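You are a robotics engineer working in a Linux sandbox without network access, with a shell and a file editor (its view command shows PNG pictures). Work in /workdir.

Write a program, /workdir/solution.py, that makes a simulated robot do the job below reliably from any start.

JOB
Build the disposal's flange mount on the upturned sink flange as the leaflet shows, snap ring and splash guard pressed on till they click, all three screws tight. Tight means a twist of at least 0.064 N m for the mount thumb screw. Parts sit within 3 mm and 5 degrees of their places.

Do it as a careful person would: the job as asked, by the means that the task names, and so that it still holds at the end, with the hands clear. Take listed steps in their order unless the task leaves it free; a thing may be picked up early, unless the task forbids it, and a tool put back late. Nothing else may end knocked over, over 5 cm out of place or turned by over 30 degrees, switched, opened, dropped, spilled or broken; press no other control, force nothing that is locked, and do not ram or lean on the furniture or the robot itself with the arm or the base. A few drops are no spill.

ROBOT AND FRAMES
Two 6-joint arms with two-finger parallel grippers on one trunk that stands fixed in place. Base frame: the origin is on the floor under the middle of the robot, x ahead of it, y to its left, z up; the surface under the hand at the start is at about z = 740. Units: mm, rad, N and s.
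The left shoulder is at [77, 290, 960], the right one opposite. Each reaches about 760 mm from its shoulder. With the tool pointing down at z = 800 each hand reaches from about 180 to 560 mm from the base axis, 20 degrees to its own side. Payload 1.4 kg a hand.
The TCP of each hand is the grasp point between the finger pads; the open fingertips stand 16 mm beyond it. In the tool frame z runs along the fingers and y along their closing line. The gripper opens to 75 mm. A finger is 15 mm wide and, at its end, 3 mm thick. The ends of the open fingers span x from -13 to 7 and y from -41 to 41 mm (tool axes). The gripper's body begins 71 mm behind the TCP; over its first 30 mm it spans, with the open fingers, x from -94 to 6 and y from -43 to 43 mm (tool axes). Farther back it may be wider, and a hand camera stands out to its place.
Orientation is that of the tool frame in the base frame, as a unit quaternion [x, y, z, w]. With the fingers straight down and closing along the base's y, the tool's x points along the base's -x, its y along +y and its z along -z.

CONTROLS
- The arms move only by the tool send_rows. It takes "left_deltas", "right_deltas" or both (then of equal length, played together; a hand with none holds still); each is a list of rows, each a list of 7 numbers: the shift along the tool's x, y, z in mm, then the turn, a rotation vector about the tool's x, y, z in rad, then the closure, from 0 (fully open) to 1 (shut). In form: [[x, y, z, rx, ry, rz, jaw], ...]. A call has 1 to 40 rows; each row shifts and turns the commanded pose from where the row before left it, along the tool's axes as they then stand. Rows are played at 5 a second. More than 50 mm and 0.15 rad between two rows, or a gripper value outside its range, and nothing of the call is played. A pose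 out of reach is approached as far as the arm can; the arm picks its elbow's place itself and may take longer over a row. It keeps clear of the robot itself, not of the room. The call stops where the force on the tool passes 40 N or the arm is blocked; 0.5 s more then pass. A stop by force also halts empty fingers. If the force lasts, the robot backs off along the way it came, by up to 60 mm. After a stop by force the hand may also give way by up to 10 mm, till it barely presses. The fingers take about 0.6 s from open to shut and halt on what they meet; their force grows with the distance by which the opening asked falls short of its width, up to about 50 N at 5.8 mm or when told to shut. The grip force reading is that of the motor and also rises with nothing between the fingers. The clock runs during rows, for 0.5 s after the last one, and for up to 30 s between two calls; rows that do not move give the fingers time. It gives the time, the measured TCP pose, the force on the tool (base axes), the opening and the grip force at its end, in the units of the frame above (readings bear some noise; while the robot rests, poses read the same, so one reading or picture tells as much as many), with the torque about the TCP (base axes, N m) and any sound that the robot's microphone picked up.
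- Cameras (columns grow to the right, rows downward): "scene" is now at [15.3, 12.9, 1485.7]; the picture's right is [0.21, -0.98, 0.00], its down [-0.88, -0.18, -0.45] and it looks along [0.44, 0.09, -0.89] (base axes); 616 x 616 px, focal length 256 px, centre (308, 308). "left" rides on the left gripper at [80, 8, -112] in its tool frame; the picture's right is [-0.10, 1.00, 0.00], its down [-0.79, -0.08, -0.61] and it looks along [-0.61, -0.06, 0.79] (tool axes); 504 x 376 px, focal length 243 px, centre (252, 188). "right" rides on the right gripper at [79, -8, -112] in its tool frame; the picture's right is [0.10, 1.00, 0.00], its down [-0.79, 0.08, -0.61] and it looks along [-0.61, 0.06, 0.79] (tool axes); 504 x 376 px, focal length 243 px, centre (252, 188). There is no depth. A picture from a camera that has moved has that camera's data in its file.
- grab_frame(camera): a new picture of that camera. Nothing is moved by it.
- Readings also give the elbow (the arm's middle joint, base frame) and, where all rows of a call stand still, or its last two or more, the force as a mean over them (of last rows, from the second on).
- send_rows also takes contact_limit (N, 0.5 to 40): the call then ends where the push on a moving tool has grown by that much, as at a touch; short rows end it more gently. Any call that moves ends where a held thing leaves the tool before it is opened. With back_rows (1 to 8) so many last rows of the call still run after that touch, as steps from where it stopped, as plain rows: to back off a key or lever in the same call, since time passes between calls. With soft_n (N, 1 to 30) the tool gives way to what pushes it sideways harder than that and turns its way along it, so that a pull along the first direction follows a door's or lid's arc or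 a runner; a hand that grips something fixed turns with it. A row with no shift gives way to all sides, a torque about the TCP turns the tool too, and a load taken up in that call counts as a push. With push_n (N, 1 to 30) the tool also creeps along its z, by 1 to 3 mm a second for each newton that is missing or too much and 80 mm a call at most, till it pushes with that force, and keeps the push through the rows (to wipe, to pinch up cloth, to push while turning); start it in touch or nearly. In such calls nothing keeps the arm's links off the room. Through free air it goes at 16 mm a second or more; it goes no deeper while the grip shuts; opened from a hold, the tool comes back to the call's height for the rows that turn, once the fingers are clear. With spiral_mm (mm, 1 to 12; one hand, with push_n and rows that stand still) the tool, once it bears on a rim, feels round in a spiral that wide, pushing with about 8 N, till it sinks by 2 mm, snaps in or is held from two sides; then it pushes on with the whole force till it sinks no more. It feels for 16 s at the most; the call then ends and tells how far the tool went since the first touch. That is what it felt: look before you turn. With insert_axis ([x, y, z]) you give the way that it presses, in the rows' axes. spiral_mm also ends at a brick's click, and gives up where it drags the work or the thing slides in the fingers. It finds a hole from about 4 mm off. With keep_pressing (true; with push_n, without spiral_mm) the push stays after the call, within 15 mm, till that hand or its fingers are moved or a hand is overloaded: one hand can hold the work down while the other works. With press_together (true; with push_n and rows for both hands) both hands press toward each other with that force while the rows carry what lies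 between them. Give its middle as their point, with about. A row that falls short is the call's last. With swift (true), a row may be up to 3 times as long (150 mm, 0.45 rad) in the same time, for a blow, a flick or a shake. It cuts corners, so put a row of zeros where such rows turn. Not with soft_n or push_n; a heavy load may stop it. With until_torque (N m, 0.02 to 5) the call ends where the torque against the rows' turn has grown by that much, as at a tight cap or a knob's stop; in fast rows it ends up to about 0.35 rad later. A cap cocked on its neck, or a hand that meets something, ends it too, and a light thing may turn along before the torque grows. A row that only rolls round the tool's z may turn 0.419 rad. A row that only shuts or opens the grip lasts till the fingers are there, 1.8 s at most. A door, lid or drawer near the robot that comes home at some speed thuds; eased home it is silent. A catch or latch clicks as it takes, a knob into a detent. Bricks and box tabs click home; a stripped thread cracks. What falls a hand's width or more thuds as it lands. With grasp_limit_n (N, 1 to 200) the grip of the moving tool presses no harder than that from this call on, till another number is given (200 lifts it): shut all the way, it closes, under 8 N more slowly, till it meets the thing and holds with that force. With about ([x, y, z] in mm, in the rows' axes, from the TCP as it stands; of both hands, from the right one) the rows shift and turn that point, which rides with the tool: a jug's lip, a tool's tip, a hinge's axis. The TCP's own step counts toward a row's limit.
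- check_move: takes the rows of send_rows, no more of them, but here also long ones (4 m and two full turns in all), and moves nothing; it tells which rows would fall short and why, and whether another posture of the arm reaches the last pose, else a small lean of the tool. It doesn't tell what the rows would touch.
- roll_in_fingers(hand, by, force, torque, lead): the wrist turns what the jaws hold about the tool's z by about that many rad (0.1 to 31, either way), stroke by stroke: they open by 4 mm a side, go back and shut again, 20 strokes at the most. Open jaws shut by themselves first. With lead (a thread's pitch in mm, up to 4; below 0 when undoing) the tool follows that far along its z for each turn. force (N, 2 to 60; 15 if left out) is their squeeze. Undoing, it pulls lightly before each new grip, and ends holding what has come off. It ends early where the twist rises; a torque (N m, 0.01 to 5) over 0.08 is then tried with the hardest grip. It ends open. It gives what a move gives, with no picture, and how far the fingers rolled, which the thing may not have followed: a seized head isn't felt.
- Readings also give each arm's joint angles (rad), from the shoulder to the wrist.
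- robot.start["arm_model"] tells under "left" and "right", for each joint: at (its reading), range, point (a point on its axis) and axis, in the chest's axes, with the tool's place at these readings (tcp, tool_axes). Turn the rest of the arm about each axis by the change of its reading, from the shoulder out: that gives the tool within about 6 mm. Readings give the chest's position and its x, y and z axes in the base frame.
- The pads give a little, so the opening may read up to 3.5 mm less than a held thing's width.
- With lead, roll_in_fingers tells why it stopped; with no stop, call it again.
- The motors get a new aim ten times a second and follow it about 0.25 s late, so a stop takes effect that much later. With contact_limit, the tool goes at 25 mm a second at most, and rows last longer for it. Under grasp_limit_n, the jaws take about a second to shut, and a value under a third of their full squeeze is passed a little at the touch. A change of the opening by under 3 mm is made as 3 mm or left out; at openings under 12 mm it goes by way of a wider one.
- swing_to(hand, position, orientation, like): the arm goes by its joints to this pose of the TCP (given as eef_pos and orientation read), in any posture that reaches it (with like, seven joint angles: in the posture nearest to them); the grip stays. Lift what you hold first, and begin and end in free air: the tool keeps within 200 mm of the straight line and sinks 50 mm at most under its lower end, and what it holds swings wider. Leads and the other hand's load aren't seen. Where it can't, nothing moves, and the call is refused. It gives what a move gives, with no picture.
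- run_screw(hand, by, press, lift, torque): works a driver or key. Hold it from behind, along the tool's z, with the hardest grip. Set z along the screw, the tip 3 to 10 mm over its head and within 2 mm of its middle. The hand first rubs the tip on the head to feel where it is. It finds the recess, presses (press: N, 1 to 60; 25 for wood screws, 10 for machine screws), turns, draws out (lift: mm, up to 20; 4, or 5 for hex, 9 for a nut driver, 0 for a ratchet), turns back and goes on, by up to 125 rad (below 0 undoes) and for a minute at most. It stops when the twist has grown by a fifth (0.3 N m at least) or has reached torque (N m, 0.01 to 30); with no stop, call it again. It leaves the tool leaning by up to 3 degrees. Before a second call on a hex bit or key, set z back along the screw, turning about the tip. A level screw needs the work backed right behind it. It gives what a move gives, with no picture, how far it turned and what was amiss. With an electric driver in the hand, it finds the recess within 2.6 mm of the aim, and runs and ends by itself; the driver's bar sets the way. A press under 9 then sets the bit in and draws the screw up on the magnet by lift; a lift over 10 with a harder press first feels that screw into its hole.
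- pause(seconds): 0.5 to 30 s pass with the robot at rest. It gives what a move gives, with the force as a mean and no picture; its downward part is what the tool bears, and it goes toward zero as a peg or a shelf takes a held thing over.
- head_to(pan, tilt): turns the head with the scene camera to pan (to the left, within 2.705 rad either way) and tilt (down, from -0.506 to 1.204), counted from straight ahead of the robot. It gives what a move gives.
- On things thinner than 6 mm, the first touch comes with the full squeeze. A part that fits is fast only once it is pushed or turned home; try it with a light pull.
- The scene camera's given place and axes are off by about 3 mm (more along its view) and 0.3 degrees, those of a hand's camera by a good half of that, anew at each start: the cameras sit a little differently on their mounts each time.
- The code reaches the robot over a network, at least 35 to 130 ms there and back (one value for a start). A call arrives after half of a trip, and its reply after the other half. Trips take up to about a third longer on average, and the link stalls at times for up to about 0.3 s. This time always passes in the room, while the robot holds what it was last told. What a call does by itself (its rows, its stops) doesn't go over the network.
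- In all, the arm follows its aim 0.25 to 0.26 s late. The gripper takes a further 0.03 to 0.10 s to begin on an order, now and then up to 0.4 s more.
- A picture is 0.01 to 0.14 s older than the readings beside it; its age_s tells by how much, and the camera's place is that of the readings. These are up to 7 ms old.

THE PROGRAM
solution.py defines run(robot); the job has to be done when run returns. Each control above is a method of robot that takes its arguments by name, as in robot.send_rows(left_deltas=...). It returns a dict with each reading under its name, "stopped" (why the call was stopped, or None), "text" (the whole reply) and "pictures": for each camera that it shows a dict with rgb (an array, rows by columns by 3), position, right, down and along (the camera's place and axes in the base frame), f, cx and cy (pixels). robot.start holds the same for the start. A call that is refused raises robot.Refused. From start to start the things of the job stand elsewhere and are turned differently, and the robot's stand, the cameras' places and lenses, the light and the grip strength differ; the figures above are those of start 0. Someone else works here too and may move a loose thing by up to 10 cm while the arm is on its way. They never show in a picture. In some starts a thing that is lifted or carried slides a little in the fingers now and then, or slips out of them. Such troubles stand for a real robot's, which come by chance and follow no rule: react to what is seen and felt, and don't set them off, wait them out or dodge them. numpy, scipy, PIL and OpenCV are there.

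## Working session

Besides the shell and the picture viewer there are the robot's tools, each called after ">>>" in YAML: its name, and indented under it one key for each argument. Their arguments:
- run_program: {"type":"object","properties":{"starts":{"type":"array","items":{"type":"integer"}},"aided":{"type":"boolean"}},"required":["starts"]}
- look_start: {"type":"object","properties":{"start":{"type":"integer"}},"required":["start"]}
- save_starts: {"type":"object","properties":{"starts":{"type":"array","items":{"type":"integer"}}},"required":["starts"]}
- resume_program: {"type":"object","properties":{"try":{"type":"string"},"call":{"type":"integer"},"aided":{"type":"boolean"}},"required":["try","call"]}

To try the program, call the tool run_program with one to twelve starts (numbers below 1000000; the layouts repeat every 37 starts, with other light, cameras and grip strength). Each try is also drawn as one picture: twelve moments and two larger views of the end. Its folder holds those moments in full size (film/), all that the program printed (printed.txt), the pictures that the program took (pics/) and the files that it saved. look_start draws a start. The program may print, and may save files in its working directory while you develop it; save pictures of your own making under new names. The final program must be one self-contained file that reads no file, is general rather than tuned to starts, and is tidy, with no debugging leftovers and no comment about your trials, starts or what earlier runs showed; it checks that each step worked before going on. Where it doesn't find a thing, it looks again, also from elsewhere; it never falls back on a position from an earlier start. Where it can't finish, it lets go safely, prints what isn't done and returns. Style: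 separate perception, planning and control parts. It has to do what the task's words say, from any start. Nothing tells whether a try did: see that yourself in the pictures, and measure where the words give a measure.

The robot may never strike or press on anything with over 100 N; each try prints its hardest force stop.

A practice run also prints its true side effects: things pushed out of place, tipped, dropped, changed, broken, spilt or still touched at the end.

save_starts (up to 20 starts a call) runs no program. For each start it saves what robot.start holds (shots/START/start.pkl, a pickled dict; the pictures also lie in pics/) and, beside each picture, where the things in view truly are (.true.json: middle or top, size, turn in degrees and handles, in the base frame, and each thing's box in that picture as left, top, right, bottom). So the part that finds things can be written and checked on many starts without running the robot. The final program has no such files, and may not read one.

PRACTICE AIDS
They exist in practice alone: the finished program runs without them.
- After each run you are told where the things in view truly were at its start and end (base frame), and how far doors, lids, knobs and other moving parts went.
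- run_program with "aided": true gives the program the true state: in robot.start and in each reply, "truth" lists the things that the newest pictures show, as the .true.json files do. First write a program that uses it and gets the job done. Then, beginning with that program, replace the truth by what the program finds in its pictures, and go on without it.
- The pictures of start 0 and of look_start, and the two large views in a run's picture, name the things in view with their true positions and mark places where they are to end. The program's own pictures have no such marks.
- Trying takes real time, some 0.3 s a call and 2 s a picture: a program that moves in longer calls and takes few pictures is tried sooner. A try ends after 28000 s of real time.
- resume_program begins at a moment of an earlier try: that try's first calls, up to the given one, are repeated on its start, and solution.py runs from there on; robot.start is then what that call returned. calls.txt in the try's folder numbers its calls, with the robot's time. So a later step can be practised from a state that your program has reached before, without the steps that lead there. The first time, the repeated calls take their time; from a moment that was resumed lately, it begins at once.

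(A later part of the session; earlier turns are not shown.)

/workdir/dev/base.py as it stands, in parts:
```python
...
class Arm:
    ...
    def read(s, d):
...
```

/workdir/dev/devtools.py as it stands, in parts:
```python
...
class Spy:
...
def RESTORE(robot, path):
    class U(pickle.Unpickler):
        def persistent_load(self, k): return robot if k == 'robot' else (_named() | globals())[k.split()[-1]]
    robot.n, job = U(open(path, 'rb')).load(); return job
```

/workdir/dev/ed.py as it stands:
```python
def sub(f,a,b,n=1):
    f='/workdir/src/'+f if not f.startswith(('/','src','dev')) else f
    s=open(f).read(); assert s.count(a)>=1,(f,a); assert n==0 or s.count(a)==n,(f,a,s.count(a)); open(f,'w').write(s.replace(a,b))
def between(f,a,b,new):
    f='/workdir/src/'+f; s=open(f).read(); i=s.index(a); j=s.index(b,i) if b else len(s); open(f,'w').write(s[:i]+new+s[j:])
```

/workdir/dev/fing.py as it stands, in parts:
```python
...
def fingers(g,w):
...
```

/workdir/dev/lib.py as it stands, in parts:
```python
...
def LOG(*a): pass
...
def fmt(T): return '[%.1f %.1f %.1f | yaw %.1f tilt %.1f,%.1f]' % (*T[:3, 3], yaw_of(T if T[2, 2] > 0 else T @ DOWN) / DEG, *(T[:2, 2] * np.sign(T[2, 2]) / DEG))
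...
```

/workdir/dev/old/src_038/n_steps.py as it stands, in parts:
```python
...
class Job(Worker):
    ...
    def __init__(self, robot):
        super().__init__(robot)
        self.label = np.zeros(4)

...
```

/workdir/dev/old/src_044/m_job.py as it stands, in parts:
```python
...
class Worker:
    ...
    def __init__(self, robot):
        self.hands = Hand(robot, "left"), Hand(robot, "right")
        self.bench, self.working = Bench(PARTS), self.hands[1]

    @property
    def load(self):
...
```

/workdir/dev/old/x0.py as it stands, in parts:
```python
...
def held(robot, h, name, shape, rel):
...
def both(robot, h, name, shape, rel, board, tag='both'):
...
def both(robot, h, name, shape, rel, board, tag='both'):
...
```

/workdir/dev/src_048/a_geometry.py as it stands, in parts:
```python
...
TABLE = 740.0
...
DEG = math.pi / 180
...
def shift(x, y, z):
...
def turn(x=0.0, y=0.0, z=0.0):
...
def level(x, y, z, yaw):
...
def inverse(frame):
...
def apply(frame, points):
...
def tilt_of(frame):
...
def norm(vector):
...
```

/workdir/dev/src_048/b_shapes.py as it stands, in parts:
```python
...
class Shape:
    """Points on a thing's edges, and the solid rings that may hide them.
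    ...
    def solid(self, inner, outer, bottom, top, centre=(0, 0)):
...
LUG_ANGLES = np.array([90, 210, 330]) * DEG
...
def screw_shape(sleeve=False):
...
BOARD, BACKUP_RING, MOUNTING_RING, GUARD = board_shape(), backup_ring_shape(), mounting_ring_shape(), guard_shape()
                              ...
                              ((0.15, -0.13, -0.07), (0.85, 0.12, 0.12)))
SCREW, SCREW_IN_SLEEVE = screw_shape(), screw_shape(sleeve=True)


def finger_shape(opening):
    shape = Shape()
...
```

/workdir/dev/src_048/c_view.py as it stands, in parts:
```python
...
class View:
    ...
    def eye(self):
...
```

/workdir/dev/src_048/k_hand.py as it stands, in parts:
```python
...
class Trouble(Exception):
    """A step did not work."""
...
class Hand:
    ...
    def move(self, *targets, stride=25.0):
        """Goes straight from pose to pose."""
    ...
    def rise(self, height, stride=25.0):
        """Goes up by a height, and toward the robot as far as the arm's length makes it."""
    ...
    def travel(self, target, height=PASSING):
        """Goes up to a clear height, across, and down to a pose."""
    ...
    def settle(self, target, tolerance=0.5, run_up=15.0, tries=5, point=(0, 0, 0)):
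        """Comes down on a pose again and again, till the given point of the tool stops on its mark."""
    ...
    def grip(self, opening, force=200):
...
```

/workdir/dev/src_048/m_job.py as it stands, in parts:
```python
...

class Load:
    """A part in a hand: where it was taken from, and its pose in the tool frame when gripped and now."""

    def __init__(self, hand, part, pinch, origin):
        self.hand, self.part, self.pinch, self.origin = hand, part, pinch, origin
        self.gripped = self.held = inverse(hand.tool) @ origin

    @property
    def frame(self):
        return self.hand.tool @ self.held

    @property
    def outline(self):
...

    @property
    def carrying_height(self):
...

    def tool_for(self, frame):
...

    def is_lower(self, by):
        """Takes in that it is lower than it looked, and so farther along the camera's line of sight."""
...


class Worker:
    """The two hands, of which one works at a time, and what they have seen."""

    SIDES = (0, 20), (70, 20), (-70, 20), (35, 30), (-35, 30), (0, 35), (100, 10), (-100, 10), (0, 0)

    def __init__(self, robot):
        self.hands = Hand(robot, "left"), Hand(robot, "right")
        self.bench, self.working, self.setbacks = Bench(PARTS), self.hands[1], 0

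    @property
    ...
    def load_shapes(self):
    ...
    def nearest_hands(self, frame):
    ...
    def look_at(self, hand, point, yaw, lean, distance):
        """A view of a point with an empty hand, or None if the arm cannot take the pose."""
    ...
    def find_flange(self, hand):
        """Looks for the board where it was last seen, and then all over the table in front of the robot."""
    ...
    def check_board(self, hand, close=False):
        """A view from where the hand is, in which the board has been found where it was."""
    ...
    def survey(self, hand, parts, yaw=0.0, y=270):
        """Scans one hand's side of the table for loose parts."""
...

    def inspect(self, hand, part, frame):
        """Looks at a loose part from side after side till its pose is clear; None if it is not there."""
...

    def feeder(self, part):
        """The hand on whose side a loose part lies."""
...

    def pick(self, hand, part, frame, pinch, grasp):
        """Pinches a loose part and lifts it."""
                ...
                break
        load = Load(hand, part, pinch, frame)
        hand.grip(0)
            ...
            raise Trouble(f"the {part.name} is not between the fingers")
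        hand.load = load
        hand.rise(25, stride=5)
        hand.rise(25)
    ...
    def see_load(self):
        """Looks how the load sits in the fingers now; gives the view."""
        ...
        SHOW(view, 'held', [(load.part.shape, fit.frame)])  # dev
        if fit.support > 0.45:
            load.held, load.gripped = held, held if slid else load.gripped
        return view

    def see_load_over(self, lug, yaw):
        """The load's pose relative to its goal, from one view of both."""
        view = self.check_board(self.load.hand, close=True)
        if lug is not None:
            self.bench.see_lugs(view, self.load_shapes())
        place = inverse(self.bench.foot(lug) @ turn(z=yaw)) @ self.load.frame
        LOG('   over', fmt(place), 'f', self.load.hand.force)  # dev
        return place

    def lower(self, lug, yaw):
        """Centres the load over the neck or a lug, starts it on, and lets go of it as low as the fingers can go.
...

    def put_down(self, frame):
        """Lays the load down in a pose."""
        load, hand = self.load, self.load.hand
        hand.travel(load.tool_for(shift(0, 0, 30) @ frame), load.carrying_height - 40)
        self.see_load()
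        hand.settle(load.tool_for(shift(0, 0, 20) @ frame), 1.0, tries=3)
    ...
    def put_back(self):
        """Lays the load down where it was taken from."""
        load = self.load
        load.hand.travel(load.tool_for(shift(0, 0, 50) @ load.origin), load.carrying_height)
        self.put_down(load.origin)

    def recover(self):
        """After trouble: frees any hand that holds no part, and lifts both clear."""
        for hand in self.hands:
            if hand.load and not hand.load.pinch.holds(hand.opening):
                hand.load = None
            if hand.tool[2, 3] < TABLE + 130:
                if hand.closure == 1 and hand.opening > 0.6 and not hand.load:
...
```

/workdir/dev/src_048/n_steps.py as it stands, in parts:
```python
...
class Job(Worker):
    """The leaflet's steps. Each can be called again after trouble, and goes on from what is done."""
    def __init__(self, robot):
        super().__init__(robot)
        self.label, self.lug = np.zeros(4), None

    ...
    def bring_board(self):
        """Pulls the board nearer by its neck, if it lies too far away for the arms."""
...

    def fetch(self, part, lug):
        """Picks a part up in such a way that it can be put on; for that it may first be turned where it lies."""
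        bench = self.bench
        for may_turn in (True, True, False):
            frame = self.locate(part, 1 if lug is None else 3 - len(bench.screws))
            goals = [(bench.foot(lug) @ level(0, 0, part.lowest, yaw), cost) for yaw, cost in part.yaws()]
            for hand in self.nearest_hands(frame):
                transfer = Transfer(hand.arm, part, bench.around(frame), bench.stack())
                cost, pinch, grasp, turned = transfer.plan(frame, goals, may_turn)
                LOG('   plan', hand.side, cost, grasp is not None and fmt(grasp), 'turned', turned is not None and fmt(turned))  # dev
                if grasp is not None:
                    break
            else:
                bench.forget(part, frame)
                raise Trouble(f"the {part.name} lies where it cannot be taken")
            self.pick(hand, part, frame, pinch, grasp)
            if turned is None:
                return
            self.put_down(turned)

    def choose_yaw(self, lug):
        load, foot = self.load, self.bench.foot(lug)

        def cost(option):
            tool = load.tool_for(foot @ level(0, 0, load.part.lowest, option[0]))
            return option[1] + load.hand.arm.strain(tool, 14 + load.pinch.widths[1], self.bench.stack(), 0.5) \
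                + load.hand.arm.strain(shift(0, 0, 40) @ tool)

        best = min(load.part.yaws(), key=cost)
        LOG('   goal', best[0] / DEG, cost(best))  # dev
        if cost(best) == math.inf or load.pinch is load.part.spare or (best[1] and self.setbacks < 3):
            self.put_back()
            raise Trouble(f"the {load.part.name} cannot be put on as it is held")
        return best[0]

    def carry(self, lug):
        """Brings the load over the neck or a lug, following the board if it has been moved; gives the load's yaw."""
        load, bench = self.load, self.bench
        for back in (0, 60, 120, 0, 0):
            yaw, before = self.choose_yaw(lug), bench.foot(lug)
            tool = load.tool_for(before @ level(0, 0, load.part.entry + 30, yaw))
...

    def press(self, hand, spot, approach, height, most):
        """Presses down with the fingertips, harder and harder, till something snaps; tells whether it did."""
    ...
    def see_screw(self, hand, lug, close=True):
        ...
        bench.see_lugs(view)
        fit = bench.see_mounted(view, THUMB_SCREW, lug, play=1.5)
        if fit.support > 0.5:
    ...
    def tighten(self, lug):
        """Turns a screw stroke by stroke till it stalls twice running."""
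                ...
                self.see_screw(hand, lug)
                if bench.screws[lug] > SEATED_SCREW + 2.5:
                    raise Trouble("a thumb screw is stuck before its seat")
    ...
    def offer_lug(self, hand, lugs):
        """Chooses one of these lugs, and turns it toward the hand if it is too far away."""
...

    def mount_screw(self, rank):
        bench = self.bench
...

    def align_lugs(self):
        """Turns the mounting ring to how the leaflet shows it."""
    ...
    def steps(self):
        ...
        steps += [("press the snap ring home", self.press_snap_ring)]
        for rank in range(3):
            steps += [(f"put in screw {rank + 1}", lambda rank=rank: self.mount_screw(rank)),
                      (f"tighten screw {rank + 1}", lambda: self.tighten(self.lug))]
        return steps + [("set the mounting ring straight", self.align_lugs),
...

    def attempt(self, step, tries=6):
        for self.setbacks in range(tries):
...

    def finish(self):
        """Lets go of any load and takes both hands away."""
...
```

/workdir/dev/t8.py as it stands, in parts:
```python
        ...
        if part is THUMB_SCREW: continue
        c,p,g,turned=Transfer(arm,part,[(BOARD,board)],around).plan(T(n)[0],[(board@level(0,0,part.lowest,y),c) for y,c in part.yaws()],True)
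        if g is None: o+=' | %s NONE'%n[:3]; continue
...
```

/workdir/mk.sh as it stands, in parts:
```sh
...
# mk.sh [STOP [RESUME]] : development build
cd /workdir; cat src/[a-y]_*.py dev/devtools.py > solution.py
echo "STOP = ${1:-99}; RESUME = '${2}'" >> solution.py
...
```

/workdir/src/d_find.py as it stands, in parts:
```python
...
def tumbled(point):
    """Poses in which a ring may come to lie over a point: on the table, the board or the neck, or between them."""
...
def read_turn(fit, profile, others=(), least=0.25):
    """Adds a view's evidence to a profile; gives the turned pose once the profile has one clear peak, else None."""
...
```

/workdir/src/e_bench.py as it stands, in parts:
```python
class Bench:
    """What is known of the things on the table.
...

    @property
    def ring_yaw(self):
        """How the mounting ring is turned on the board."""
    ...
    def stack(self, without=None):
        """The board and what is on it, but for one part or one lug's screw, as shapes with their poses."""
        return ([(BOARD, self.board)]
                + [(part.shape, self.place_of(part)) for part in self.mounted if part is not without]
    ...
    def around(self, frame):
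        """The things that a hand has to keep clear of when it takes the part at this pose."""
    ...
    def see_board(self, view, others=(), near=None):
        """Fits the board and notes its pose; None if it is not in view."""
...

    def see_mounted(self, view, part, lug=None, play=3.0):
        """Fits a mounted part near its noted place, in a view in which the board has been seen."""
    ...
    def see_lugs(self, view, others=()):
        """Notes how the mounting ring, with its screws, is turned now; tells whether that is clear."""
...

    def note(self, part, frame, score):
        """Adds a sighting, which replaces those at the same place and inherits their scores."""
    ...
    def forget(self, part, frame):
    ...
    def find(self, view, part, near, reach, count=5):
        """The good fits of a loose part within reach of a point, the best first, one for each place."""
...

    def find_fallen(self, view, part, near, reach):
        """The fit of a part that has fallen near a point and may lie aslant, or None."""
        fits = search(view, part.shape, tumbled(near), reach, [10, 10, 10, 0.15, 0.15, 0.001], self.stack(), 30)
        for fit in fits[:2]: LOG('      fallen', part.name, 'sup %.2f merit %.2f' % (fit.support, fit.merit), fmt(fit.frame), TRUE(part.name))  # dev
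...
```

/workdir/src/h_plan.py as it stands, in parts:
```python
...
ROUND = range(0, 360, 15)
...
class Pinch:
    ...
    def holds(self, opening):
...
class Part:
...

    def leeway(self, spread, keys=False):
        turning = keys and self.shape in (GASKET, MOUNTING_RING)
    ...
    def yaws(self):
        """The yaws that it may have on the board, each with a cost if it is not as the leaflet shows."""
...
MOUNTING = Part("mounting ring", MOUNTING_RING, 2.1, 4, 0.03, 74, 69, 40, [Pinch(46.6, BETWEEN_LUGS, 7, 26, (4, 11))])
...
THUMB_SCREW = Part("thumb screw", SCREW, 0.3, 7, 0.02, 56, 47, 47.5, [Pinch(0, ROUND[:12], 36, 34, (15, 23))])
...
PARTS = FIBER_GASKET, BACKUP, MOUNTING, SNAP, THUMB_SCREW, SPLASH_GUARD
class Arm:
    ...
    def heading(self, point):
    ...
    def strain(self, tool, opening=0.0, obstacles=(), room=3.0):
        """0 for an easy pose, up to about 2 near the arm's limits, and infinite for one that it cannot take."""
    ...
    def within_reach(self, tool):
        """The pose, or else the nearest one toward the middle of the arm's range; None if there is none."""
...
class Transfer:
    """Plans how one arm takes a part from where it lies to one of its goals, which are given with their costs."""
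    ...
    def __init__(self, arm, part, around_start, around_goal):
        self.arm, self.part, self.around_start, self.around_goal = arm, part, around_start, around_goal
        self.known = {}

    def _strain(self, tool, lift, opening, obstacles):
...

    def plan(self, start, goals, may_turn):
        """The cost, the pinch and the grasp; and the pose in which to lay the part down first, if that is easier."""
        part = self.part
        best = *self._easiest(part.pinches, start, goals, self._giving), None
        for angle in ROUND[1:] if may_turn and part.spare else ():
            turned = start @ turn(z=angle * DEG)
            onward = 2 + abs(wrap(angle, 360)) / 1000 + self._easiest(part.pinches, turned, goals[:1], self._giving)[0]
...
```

```bash
cd /workdir; cat > /tmp/e.py <<'EOF'
exec(open('dev/ed.py').read())
# --- bench: confirm a mounted part
sub('e_bench.py','''    def note(self, part, frame, score):''','''    def confirm(self, view, part, lug, yaw):
        """Notes a part as mounted if a view, in which the board has been seen, shows it in its place."""
        before = dict(self.mounted), dict(self.screws)
        if lug is None:
            self.mounted[part] = level(0, 0, part.seat, yaw)
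        else:
            self.screws[lug] = part.seat
        if MOUNTING in self.mounted:
            self.see_lugs(view)
        fit = self.see_mounted(view, part, lug, play=3.0 if lug is None else 1.5)
        place = inverse(self.board) @ fit.frame
        sits = fit.support > part.shape.proof - 0.13 and abs(place[2, 3] - part.seat) < 4 and tilt_of(place) < 5 * DEG
        if not sits:
            self.mounted, self.screws = before
        return sits

    def note(self, part, frame, score):''')
sub('e_bench.py','def see_mounted(self, view, part, lug=None, play=3.0):','def see_mounted(self, view, part, lug=None, play=1.5):')
sub('n_steps.py','bench.see_mounted(view, THUMB_SCREW, lug, play=1.5)','bench.see_mounted(view, THUMB_SCREW, lug)')
sub('n_steps.py','SEATED_SCREW + 2.5','SEATED_SCREW + 3.5')
sub('e_bench.py','''        return ([(BOARD, self.board)]''','''        return ([(BOARD, self.board)]''')
# --- load
between('m_job.py','class Load:','    @property\n    def frame','''class Load:
    """A part in a hand, with its pose in the tool frame when gripped and now.

    Its home is where it can be laid down; it is bound for the neck or a lug, with a yaw.
    """

    def __init__(self, hand, part, pinch, frame, home):
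        self.hand, self.part, self.pinch, self.home = hand, part, pinch, home
        self.gripped = self.held = inverse(hand.tool) @ frame
        self.lug, self.yaw, self.in_sight, self.left_at = None, 0.0, True, None

''')
sub('m_job.py','''        self.bench, self.working, self.setbacks = Bench(PARTS), self.hands[1], 0
''','''        self.bench, self.working = Bench(PARTS), self.hands[1]
        self.stray, self.setbacks = None, 0
''')
sub('m_job.py','''    """The two hands, of which one works at a time, and what they have seen."""
''','''    """The two hands, of which one works at a time, and what they have seen.

    The stray is the last load, from when it leaves the fingers till it has been seen again.
    """
''')
between('m_job.py','    def inspect(','    def feeder(','''    def views_round(self, point):
        """Views of a point from side after side, beginning elsewhere after each setback."""
        hand = self.nearest_hands(shift(*point))[0]
        for yaw, lean in np.roll(self.SIDES, -2 * self.setbacks, axis=0) * DEG:
            view = self.look_at(hand, point, hand.arm.heading(point) + yaw, lean, 250)
            if view:
                yield view

    def inspect(self, part, point, find):
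        """Looks at a loose part till its pose is clear; None if it is not there.

        Find gives the part's fit in a view, near a point, or None.
        """
        point, profile, hits, misses = np.array(point), np.zeros(360), 0, 0
        for view in self.views_round(point):
            fit = find(view, part, point)
            if not fit:
                misses += 1
                if misses >= (4 if hits else 2):
                    break
                continue
            hits, moved = hits + 1, fit.frame[:3, 3] - point
            centred = norm(moved[:2]) < 25 and abs(moved[2]) < 12
            point += moved
            profile *= centred
            found = fit.frame
            if part.shape.folds:
                found = read_turn(fit, profile, self.bench.stack(), 0.25 if hits < 5 else 0.15)
            if found is not None and centred:
                return found
        return None

    def locate(self, part, count=1):
        """The pose of a loose part; of several alike, the one nearest the robot."""
        bench = self.bench
        for yaw, y in ((0, 270), (0.7, 130), (-0.7, 400), (None, None)):
            while bench.sightings[part]:
                likeliest = sorted(bench.sightings[part], key=lambda sighting: -sighting[0])[:count]
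                frame = min((place for _, place in likeliest), key=lambda place: place[0, 3])
                found = self.inspect(part, frame[:3, 3], bench.find_near)
                bench.forget(part, frame)
                if found is not None:
                    bench.note(part, found, 2.0)
                    return found
            if self.stray:
                found = self.inspect(part, self.stray.left_at, bench.find_fallen)
                if found is not None:
                    return found
            for hand in self.hands if y else ():
                self.survey(hand, [part], yaw * hand.sign, y)
        raise Trouble(f"the {part.name} was not found")

''')
sub('e_bench.py','''    def find_fallen(self, view, part, near, reach):''','''    def find_near(self, view, part, near):
        """The fit of a loose part at a point, or not far from it if it has been moved; or None."""
        return next(iter(self.find(view, part, near, 25) or self.find(view, part, near, 140, 8)), None)

    def find_fallen(self, view, part, near):''')
sub('e_bench.py','tumbled(near), reach, ','tumbled(near), 130, ')
sub('m_job.py','''    def pick(self, hand, part, frame, pinch, grasp):''','''    def pick(self, hand, part, frame, pinch, grasp, home):''')
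sub('m_job.py','Load(hand, part, pinch, frame)','Load(hand, part, pinch, frame, home)')
sub('m_job.py','''        hand.load = load
''','''        hand.load, self.stray = load, None
''')
sub('m_job.py','''        if fit.support > 0.45:
            load.held''','''        load.in_sight = fit.support > 0.3
        if fit.support > 0.45:
            load.held''')
sub('m_job.py','''    def see_load_over(self, lug, yaw):
        """The load's pose relative to its goal, from one view of both."""
        view = self.check_board(self.load.hand, close=True)
        if lug is not None:
            self.bench.see_lugs(view, self.load_shapes())
        place = inverse(self.bench.foot(lug) @ turn(z=yaw)) @ self.load.frame
''','''    def goal(self, height, aside=(0, 0)):
        """The pose that the load is bound for, at a height."""
        return self.bench.foot(self.load.lug) @ turn(z=self.load.yaw) @ shift(*aside, height)

    def see_load_over(self):
        """The load's pose relative to its goal, from one view of both."""
        view = self.check_board(self.load.hand, close=True)
        if self.load.lug is not None:
            self.bench.see_lugs(view, self.load_shapes())
        place = inverse(self.goal(0)) @ self.load.frame
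''')
between('m_job.py','    def lower(','    def put_down(','''    def lower(self):
        """Centres the load over the neck or a lug, starts it on, and lets go of it as low as the fingers can go.

        Each time that it lands on the rim, the aim is put right by where it landed, and later also varied a little.
        """
        load, hand, part = self.load, self.load.hand, self.load.part
        depth, correction = min(9, part.entry - part.lowest), np.zeros(2)
        play, slant = (3, 3 * DEG) if load.lug is None else (6, 10 * DEG)
        for attempt in range(12):
            aside = correction + (attempt > 2) * np.array([math.cos(2.4 * attempt), math.sin(2.4 * attempt)])
            for _ in range(4):
                hand.settle(load.tool_for(self.goal(part.entry + 3.5, aside)), 0.6, tries=4, point=load.held[:3, 3])
                place = self.see_load_over()
                if norm(place[:2, 3] - aside) < 1.0 and tilt_of(place) < 2 * DEG:
                    break
            hand.move(load.tool_for(self.goal(part.entry - depth, aside)), stride=3)
            place = self.see_load_over()
            sunk = part.entry - place[2, 3]
            if sunk > depth / 2 and norm(place[:2, 3]) < play and tilt_of(place) < slant:
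                break
            correction = np.clip(correction - 0.4 * (place[:2, 3] - aside + correction), -2, 2)
            if load.lug is not None and abs(sunk) < depth / 2 and hand.force[2] > 3:
                load.is_lower(0.7 * (0.3 - sunk))
            hand.rise(12, stride=4)
        else:
            raise Trouble(f"the {part.name} would not go on")
        LOG('   attempts', attempt + 1)  # dev
        if part.lowest < part.entry - depth:
            hand.move(load.tool_for(self.goal(part.lowest)), stride=4)
        self.release()

    def part_with(self):
        """Notes where the load has left the fingers."""
        self.stray, self.load.left_at = self.load, self.load.frame[:3, 3]
        self.stray.hand.load = None

    def release(self):
        hand = self.load.hand
        self.part_with()
        hand.grip(hand.opening + 13)
        hand.rise(20, stride=6)
        hand.rise(40)

''')
sub('m_job.py','''        """Lays the load down where it was taken from."""
        load = self.load
        load.hand.travel(load.tool_for(shift(0, 0, 50) @ load.origin), load.carrying_height)
        self.put_down(load.origin)
''','''        self.put_down(self.load.home)
''')
sub('m_job.py','''        hand.travel(load.tool_for(shift(0, 0, 30) @ frame), load.carrying_height - 40)
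''','''        nearby = norm(load.frame[:2, 3] - frame[:2, 3]) < 20
        hand.travel(load.tool_for(shift(0, 0, 30) @ frame), load.carrying_height - 40 * nearby)
''')
sub('m_job.py','''            if hand.load and not hand.load.pinch.holds(hand.opening):
                hand.load = None
''','''            if hand.load and (not hand.load.pinch.holds(hand.opening) or "left the tool" in hand.report):
                self.part_with()
''')
# --- planning from a fallen pose
sub('h_plan.py','''    def plan(self, start, goals, may_turn):
        """The cost, the pinch and the grasp; and the pose in which to lay the part down first, if that is easier."""''',
'''    def plan(self, start, goals, home=None):
        """The cost, the pinch and the grasp; and how to lay the part down at its home first, if that is easier."""''')
sub('h_plan.py','''        for angle in ROUND[1:] if may_turn and part.spare else ():
            turned = start @ turn(z=angle * DEG)''','''        for angle in ROUND if home is not None and part.spare else ():
            turned = home @ turn(z=angle * DEG)''')
sub('h_plan.py','''        self.arm, self.part, self.around_start, self.around_goal = arm, part, around_start, around_goal
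        self.known = {}
''','''        self.arm, self.part, self.known = arm, part, {}
        self.around_start, self.around_goal = around_start + [(TABLE_TOP, np.eye(4))], around_goal
''')
sub('b_shapes.py','''SCREW, SCREW_IN_SLEEVE = screw_shape(), screw_shape(sleeve=True)
''','''SCREW, SCREW_IN_SLEEVE = screw_shape(), screw_shape(sleeve=True)
TABLE_TOP = Shape()
TABLE_TOP.solid(-1, 9000, 0, TABLE - 2)
''')
between('n_steps.py','    def fetch(','    def press(','''    def fetch(self, part, lug):
        """Picks a part up in such a way that it can be put on; for that it may first be turned where it lies."""
        bench = self.bench
        for may_turn in (True, True, False):
            frame = self.locate(part, 1 if lug is None else 3 - len(bench.screws))
            home = frame if part.lies_ready(frame) or not self.stray else self.stray.home
            goals = [(bench.foot(lug) @ level(0, 0, part.lowest, yaw), cost) for yaw, cost in part.yaws()]
            for hand in self.nearest_hands(frame):
                transfer = Transfer(hand.arm, part, bench.around(frame), bench.stack())
                cost, pinch, grasp, turned = transfer.plan(frame, goals, home if may_turn else None)
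                LOG('   plan', hand.side, cost, grasp is not None and fmt(grasp), 'turned', turned is not None and fmt(turned))  # dev
                if grasp is not None:
                    break
            else:
                bench.forget(part, frame)
                raise Trouble(f"the {part.name} lies where it cannot be taken")
            self.pick(hand, part, frame, pinch, grasp, home)
            self.load.lug = lug
            if turned is None:
                return
            self.put_down(turned)

    def choose_yaw(self):
        """Chooses how the load is to be turned on the board; a part that is badly held is put back."""
        load, foot = self.load, self.bench.foot(self.load.lug)

        def cost(option):
            tool = load.tool_for(foot @ level(0, 0, load.part.lowest, option[0]))
            return option[1] + load.hand.arm.strain(tool, 14 + load.pinch.widths[1], self.bench.stack(), 0.5) \\
                + load.hand.arm.strain(shift(0, 0, 40) @ tool)

        load.yaw, misturned = best = min(load.part.yaws(), key=cost)
        LOG('   goal', best[0] / DEG, cost(best))  # dev
        if cost(best) == math.inf or load.pinch is load.part.spare or (misturned and self.setbacks < 3):
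            self.put_back()
            raise Trouble(f"the {load.part.name} cannot be put on as it is held")

    def carry(self):
        """Brings the load over the neck or its lug, following the board if it has been moved."""
        load, bench = self.load, self.bench
        for back in (0, 60, 120, 0, 0):
            self.choose_yaw()
            before = self.goal(load.part.entry + 30)
            tool = load.tool_for(before)
            if back:
                tool = load.hand.arm.within_reach(tool @ shift(-0.1 * back, 0, -1.5 * back))
                if tool is None:
                    continue
            load.hand.travel(tool, load.carrying_height)
            view = self.see_load()
            if not load.in_sight:
                self.put_back()
                raise Trouble(f"the {load.part.name} has slid too far in the fingers")
            others = self.load_shapes()
            seen = bench.see_board(view, others) and (load.lug is None or bench.see_lugs(view, others))
            if seen and not back and norm(self.goal(0)[:2, 3] - before[:2, 3]) < 15:
                return
        raise Trouble("the sink flange is not in view")

    def has_landed(self):
        """Whether the stray, if it left the fingers over the board, sits in its place."""
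        bench, stray = self.bench, self.stray
        if stray and norm(stray.left_at[:2] - bench.board[:2, 3]) < 100:
            for view in itertools.islice(self.views_round(apply(bench.board, (0, 0, 50))), 3):
                if bench.see_board(view) and bench.confirm(view, stray.part, stray.lug, stray.yaw):
                    return True
        return False

    def put_on(self, part):
        """Puts a ring over the neck, the guard into it, or a screw into a free lug of the mounting ring."""
        bench = self.bench
        if self.load or not self.has_landed():
            if not self.load:
                self.bring_board()
                free = [lug for lug in LUG_ANGLES if lug not in bench.screws]
                self.fetch(part, self.offer_lug(self.feeder(part), free) if part is THUMB_SCREW else None)
            load = self.load
            self.carry()
            self.lower()
            if not bench.confirm(self.check_board(load.hand), part, load.lug, load.yaw):
                raise Trouble(f"the {part.name} does not sit in its place")
        self.stray = None

''')
between('n_steps.py','    def mount_screw(','    def align_lugs(','')
sub('n_steps.py','''        self.label, self.lug = np.zeros(4), None''','''        self.label = np.zeros(4)''')
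sub('n_steps.py','''        for rank in range(3):
            steps += [(f"put in screw {rank + 1}", lambda rank=rank: self.mount_screw(rank)),
                      (f"tighten screw {rank + 1}", lambda: self.tighten(self.lug))]''','''        for rank in (1, 2, 3):
            steps += [(f"put in screw {rank}", lambda: self.put_on(THUMB_SCREW)),
                      (f"tighten screw {rank}", lambda: self.tighten(list(self.bench.screws)[-1]))]''')
between('n_steps.py','    def attempt(','    def finish(','''    def regroup(self):
        """After a setback: frees the hands, and looks for the board again or, every other time, puts the load back."""
        self.recover()
        if self.load and self.setbacks % 2 == 0:
            self.put_back()
        if not self.load and self.bench.board is not None:
            self.find_flange(self.nearest_hands(self.bench.board)[0])

    def attempt(self, step, tries=6):
        self.setbacks = 0
        while True:
            try:
                if self.setbacks:
                    self.regroup()
                return step()
            except Trouble as trouble:
                LOG('TROUBLE', trouble, traceback.extract_tb(trouble.__traceback__)[-2].name)  # dev
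                self.setbacks += 1
                if self.setbacks == tries:
                    raise

''')
sub('h_plan.py','''    def leeway(self, spread, keys=False):''','''    def lies_ready(self, frame):
        """Whether this is a pose in which it may lie on the table."""
        return frame[2, 3] < TABLE + self.lying + 10 and tilt_of(frame) < 10 * DEG

    def leeway(self, spread, keys=False):''')
EOF
python3 /tmp/e.py; sed -i 's/for y,c in part.yaws()\],True)/for y,c in part.yaws()],T(n)[0])/' dev/t8.py; ./mk.sh; grep -n "left the tool\|hand.report" src/*.py
```

```text
built
src/m_job.py:320:            if hand.load and (not hand.load.pinch.holds(hand.opening) or "left the tool" in hand.report):
src/n_steps.py:170:            snapped = "heard:" in hand.report
src/n_steps.py:234:        stalled, turned = "torque grew" in hand.report, wrap(yaw_of(start @ inverse(hand.tool)) - 2) + 2
```

```bash
cd /workdir; cat > /tmp/e.py <<'EOF'
exec(open('dev/ed.py').read())
between('m_job.py','class Load:','    @property\n    def frame','''class Load:
    """A part in a hand, with its pose in the tool frame when gripped and now.

    Its home is where it can be laid down; it is bound for the neck or a lug, with a yaw.
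    """

    def __init__(self, hand, part, pinch, home, lug):
        self.hand, self.part, self.pinch, self.home, self.lug, self.yaw = hand, part, pinch, home, lug, 0.0
        self.gripped, self.held, self.in_sight, self.left_at = None, None, True, None

''')
sub('m_job.py','''    def pick(self, hand, part, frame, pinch, grasp, home):
        """Pinches a loose part and lifts it."""
''','''    def pick(self, load, frame, grasp):
        """Pinches a loose part and lifts it."""
        hand, part, pinch = load.hand, load.part, load.pinch

''')
sub('m_job.py','''        load = Load(hand, part, pinch, frame, home)
''','''        load.gripped = load.held = inverse(hand.tool) @ frame
''')
sub('n_steps.py','''            self.pick(hand, part, frame, pinch, grasp, home)
            self.load.lug = lug
''','''            self.pick(Load(hand, part, pinch, home, lug), frame, grasp)
''')
sub('dev/devtools.py','''robot.n, job = U(open(path, 'rb')).load(); return job''','''robot.n, job = U(open(path, 'rb')).load(); job.__dict__.setdefault('stray', None); return job''')
EOF
python3 /tmp/e.py; cat > dev/drop.py <<'EOF'

# drops each ring once over the neck, off centre
_lower = Worker.lower; _dropped = set(); _rng = []
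def _drop(self):
    load = self.load
    if load.part in _dropped or load.part is THUMB_SCREW: return _lower(self)
    _dropped.add(load.part)
    if not _rng: _rng.append(np.random.default_rng(int(abs(self.bench.board[0, 3] * 1000))))
    r = _rng[0]; a = r.uniform(0, 6.3); d = r.choice([2, 4, 8, 15, 30, 55]); h = r.choice([4, 15, 30])
    try: load.hand.move(load.tool_for(self.goal(load.part.entry + h, (d * math.cos(a), d * math.sin(a)))))
    except Trouble: pass
    LOG('DROP', load.part.name, d, h)
    load.hand.grip(load.hand.opening + 16); load.hand.report = 'left the tool'; raise Trouble('dropped for a test')
Worker.lower = _drop
_steps = Job.steps
Job.steps = lambda self: [s for s in _steps(self) if 'screw' not in s[0] and 'straight' not in s[0]]
EOF
./mk.sh 99 "" dev/drop.py
```

```text
built
```

>>> run_program:
  starts: [16,35,21,7]
  aided: true

```text
start 16: the program ran to its end; ended at 891 s after 591 calls; force stops 1, the hardest at 40 N; side effects: none; picture: runs/049_start16/film.png
truly, at the start (base frame, mm): upturned sink flange middle [340.0, -23.0, 777.0], turned -170.0 degrees; fiber gasket middle [291.0, 198.0, 760.0], turned 67.0 degrees; backup ring middle [492.0, 268.0, 750.0], turned -85.0 degrees; mounting ring middle [464.0, -269.0, 752.0], turned -87.0 degrees; snap ring middle [220.0, -261.0, 759.0], turned 26.0 degrees; mount thumb screw middle [257.0, -394.0, 773.0], turned -87.0 degrees; mount thumb screw middle [306.0, -391.0, 773.0], turned -87.0 degrees; mount thumb screw middle [356.0, -389.0, 773.0], turned -87.0 degrees; splash guard middle [421.0, -384.0, 754.0], turned -87.0 degrees; mounting ring tray middle [378.0, -313.0, 751.0], turned -87.0 degrees; backup ring tray middle [417.0, 261.0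, 746.0], turned -85.0 degrees; flange mount leaflet middle [726.0, -265.0, 873.0], turned -94.0 degrees
truly, at the end (base frame, mm): upturned sink flange middle [340.0, -23.0, 777.0], turned -170.0 degrees; fiber gasket middle [332.0, -25.0, 782.0], turned -171.0 degrees; backup ring middle [340.0, -23.0, 783.0], turned -51.0 degrees; mounting ring middle [345.0, -18.0, 788.0], turned -51.0 degrees; snap ring middle [339.0, -23.0, 804.0], turned -173.0 degrees; mount thumb screw middle [257.0, -394.0, 773.0], turned -87.0 degrees; mount thumb screw middle [306.0, -391.0, 773.0], turned -87.0 degrees; mount thumb screw middle [356.0, -389.0, 773.0], turned -87.0 degrees; splash guard middle [340.0, -23.0, 817.0], turned 98.0 degrees; mounting ring tray middle [378.0, -313.0, 751.0], turned -87.0 degrees; backup ring tray middle [417.0, 261.0, 746.0], turned -85.0 degrees; flange mount leaflet middle [726.0, -265.0, 873.0], turned -94.0 degrees

start 35: the program ran to its end; ended at 1423 s after 938 calls; force stops 0; side effects: none; picture: runs/049_start35/film.png
truly, at the start (base frame, mm): upturned sink flange middle [369.0, 77.0, 777.0], turned -72.0 degrees; fiber gasket middle [351.0, 439.0, 759.0], turned 122.0 degrees; backup ring middle [519.0, 316.0, 750.0], turned -4.0 degrees; mounting ring middle [525.0, -161.0, 752.0], turned -91.0 degrees; snap ring middle [341.0, -171.0, 758.0], turned 5.0 degrees; mount thumb screw middle [310.0, -273.0, 773.0], turned -91.0 degrees; mount thumb screw middle [360.0, -274.0, 773.0], turned -91.0 degrees; mount thumb screw middle [410.0, -274.0, 773.0], turned -91.0 degrees; splash guard middle [475.0, -273.0, 754.0], turned -91.0 degrees; mounting ring tray middle [436.0, -200.0, 751.0],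 turned -91.0 degrees; backup ring tray middle [466.0, 359.0, 746.0], turned -92.0 degrees
truly, at the end (base frame, mm): upturned sink flange middle [370.0, 78.0, 777.0], turned -72.0 degrees; fiber gasket middle [371.0, 69.0, 782.0], turned -73.0 degrees; backup ring middle [370.0, 78.0, 783.0], turned -56.0 degrees; mounting ring middle [376.0, 79.0, 788.0], turned -72.0 degrees; snap ring middle [370.0, 77.0, 804.0], turned -69.0 degrees; mount thumb screw middle [310.0, -273.0, 773.0], turned -91.0 degrees; mount thumb screw middle [360.0, -274.0, 773.0], turned -91.0 degrees; mount thumb screw middle [410.0, -274.0, 773.0], turned -91.0 degrees; splash guard middle [370.0, 78.0, 817.0], turned -27.0 degrees; backup ring tray middle [466.0, 359.0, 746.0], turned -92.0 degrees; mounting ring tray middle [436.0, -200.0, 751.0], turned -91.0 degrees

start 21: the program ran to its end; ended at 1120 s after 707 calls; force stops 0; side effects: none; picture: runs/049_start21/film.png
truly, at the start (base frame, mm): upturned sink flange middle [408.0, 28.0, 777.0], turned -163.0 degrees; fiber gasket middle [319.0, 379.0, 760.0], turned -141.0 degrees; backup ring middle [517.0, 299.0, 750.0], turned 0.0 degrees; mounting ring middle [488.0, -216.0, 752.0], turned -160.0 degrees; snap ring middle [305.0, -244.0, 757.0], turned 169.0 degrees; mount thumb screw middle [291.0, -355.0, 773.0], turned -88.0 degrees; mount thumb screw middle [341.0, -353.0, 773.0], turned -88.0 degrees; mount thumb screw middle [390.0, -351.0, 773.0], turned -88.0 degrees; splash guard middle [455.0, -347.0, 754.0], turned -88.0 degrees; mounting ring tray middle [413.0, -275.0, 751.0], turned -88.0 degrees; backup ring tray middle [455.0, 310.0, 746.0], turned -89.0 degrees
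truly, at the end (base frame, mm): upturned sink flange middle [408.0, 28.0, 777.0], turned -163.0 degrees; fiber gasket middle [400.0, 24.0, 782.0], turned -162.0 degrees; backup ring middle [408.0, 28.0, 783.0], turned 34.0 degrees; mounting ring middle [413.0, 33.0, 788.0], turned -43.0 degrees; snap ring middle [407.0, 27.0, 804.0], turned -164.0 degrees; mount thumb screw middle [291.0, -355.0, 773.0], turned -88.0 degrees; mount thumb screw middle [341.0, -353.0, 773.0], turned -88.0 degrees; mount thumb screw middle [390.0, -351.0, 773.0], turned -88.0 degrees; splash guard middle [408.0, 28.0, 817.0], turned 107.0 degrees; mounting ring tray middle [413.0, -275.0, 751.0], turned -88.0 degrees; backup ring tray middle [455.0, 310.0, 746.0], turned -89.0 degrees

start 7: the program ran to its end; ended at 2070 s after 1537 calls; force stops 0; side effects: none; picture: runs/049_start7/film.png
truly, at the start (base frame, mm): upturned sink flange middle [368.0, 29.0, 777.0], turned -78.0 degrees; fiber gasket middle [227.0, 335.0, 760.0], turned 81.0 degrees; backup ring middle [439.0, 296.0, 750.0], turned -92.0 degrees; mounting ring middle [462.0, -207.0, 752.0], turned -89.0 degrees; snap ring middle [329.0, -178.0, 756.0], turned 177.0 degrees; mount thumb screw middle [252.0, -327.0, 773.0], turned -89.0 degrees; mount thumb screw middle [302.0, -326.0, 773.0], turned -89.0 degrees; mount thumb screw middle [352.0, -324.0, 773.0], turned -89.0 degrees; splash guard middle [416.0, -321.0, 754.0], turned -89.0 degrees; backup ring tray middle [364.0, 298.0, 746.0], turned -92.0 degrees; mounting ring tray middle [375.0, -249.0, 751.0], turned -89.0 degrees
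truly, at the end (base frame, mm): upturned sink flange middle [368.0, 29.0, 777.0], turned -78.0 degrees; fiber gasket middle [370.0, 21.0, 782.0], turned -78.0 degrees; backup ring middle [368.0, 28.0, 783.0], turned 27.0 degrees; mounting ring middle [363.0, 33.0, 788.0], turned 43.0 degrees; snap ring middle [368.0, 29.0, 804.0], turned 38.0 degrees; mount thumb screw middle [252.0, -327.0, 773.0], turned -89.0 degrees; mount thumb screw middle [302.0, -326.0, 773.0], turned -89.0 degrees; mount thumb screw middle [352.0, -324.0, 773.0], turned -89.0 degrees; splash guard middle [368.0, 29.0, 817.0], turned 102.0 degrees; backup ring tray middle [364.0, 298.0, 746.0], turned -92.0 degrees; mounting ring tray middle [375.0, -249.0, 751.0], turned -89.0 degrees
```

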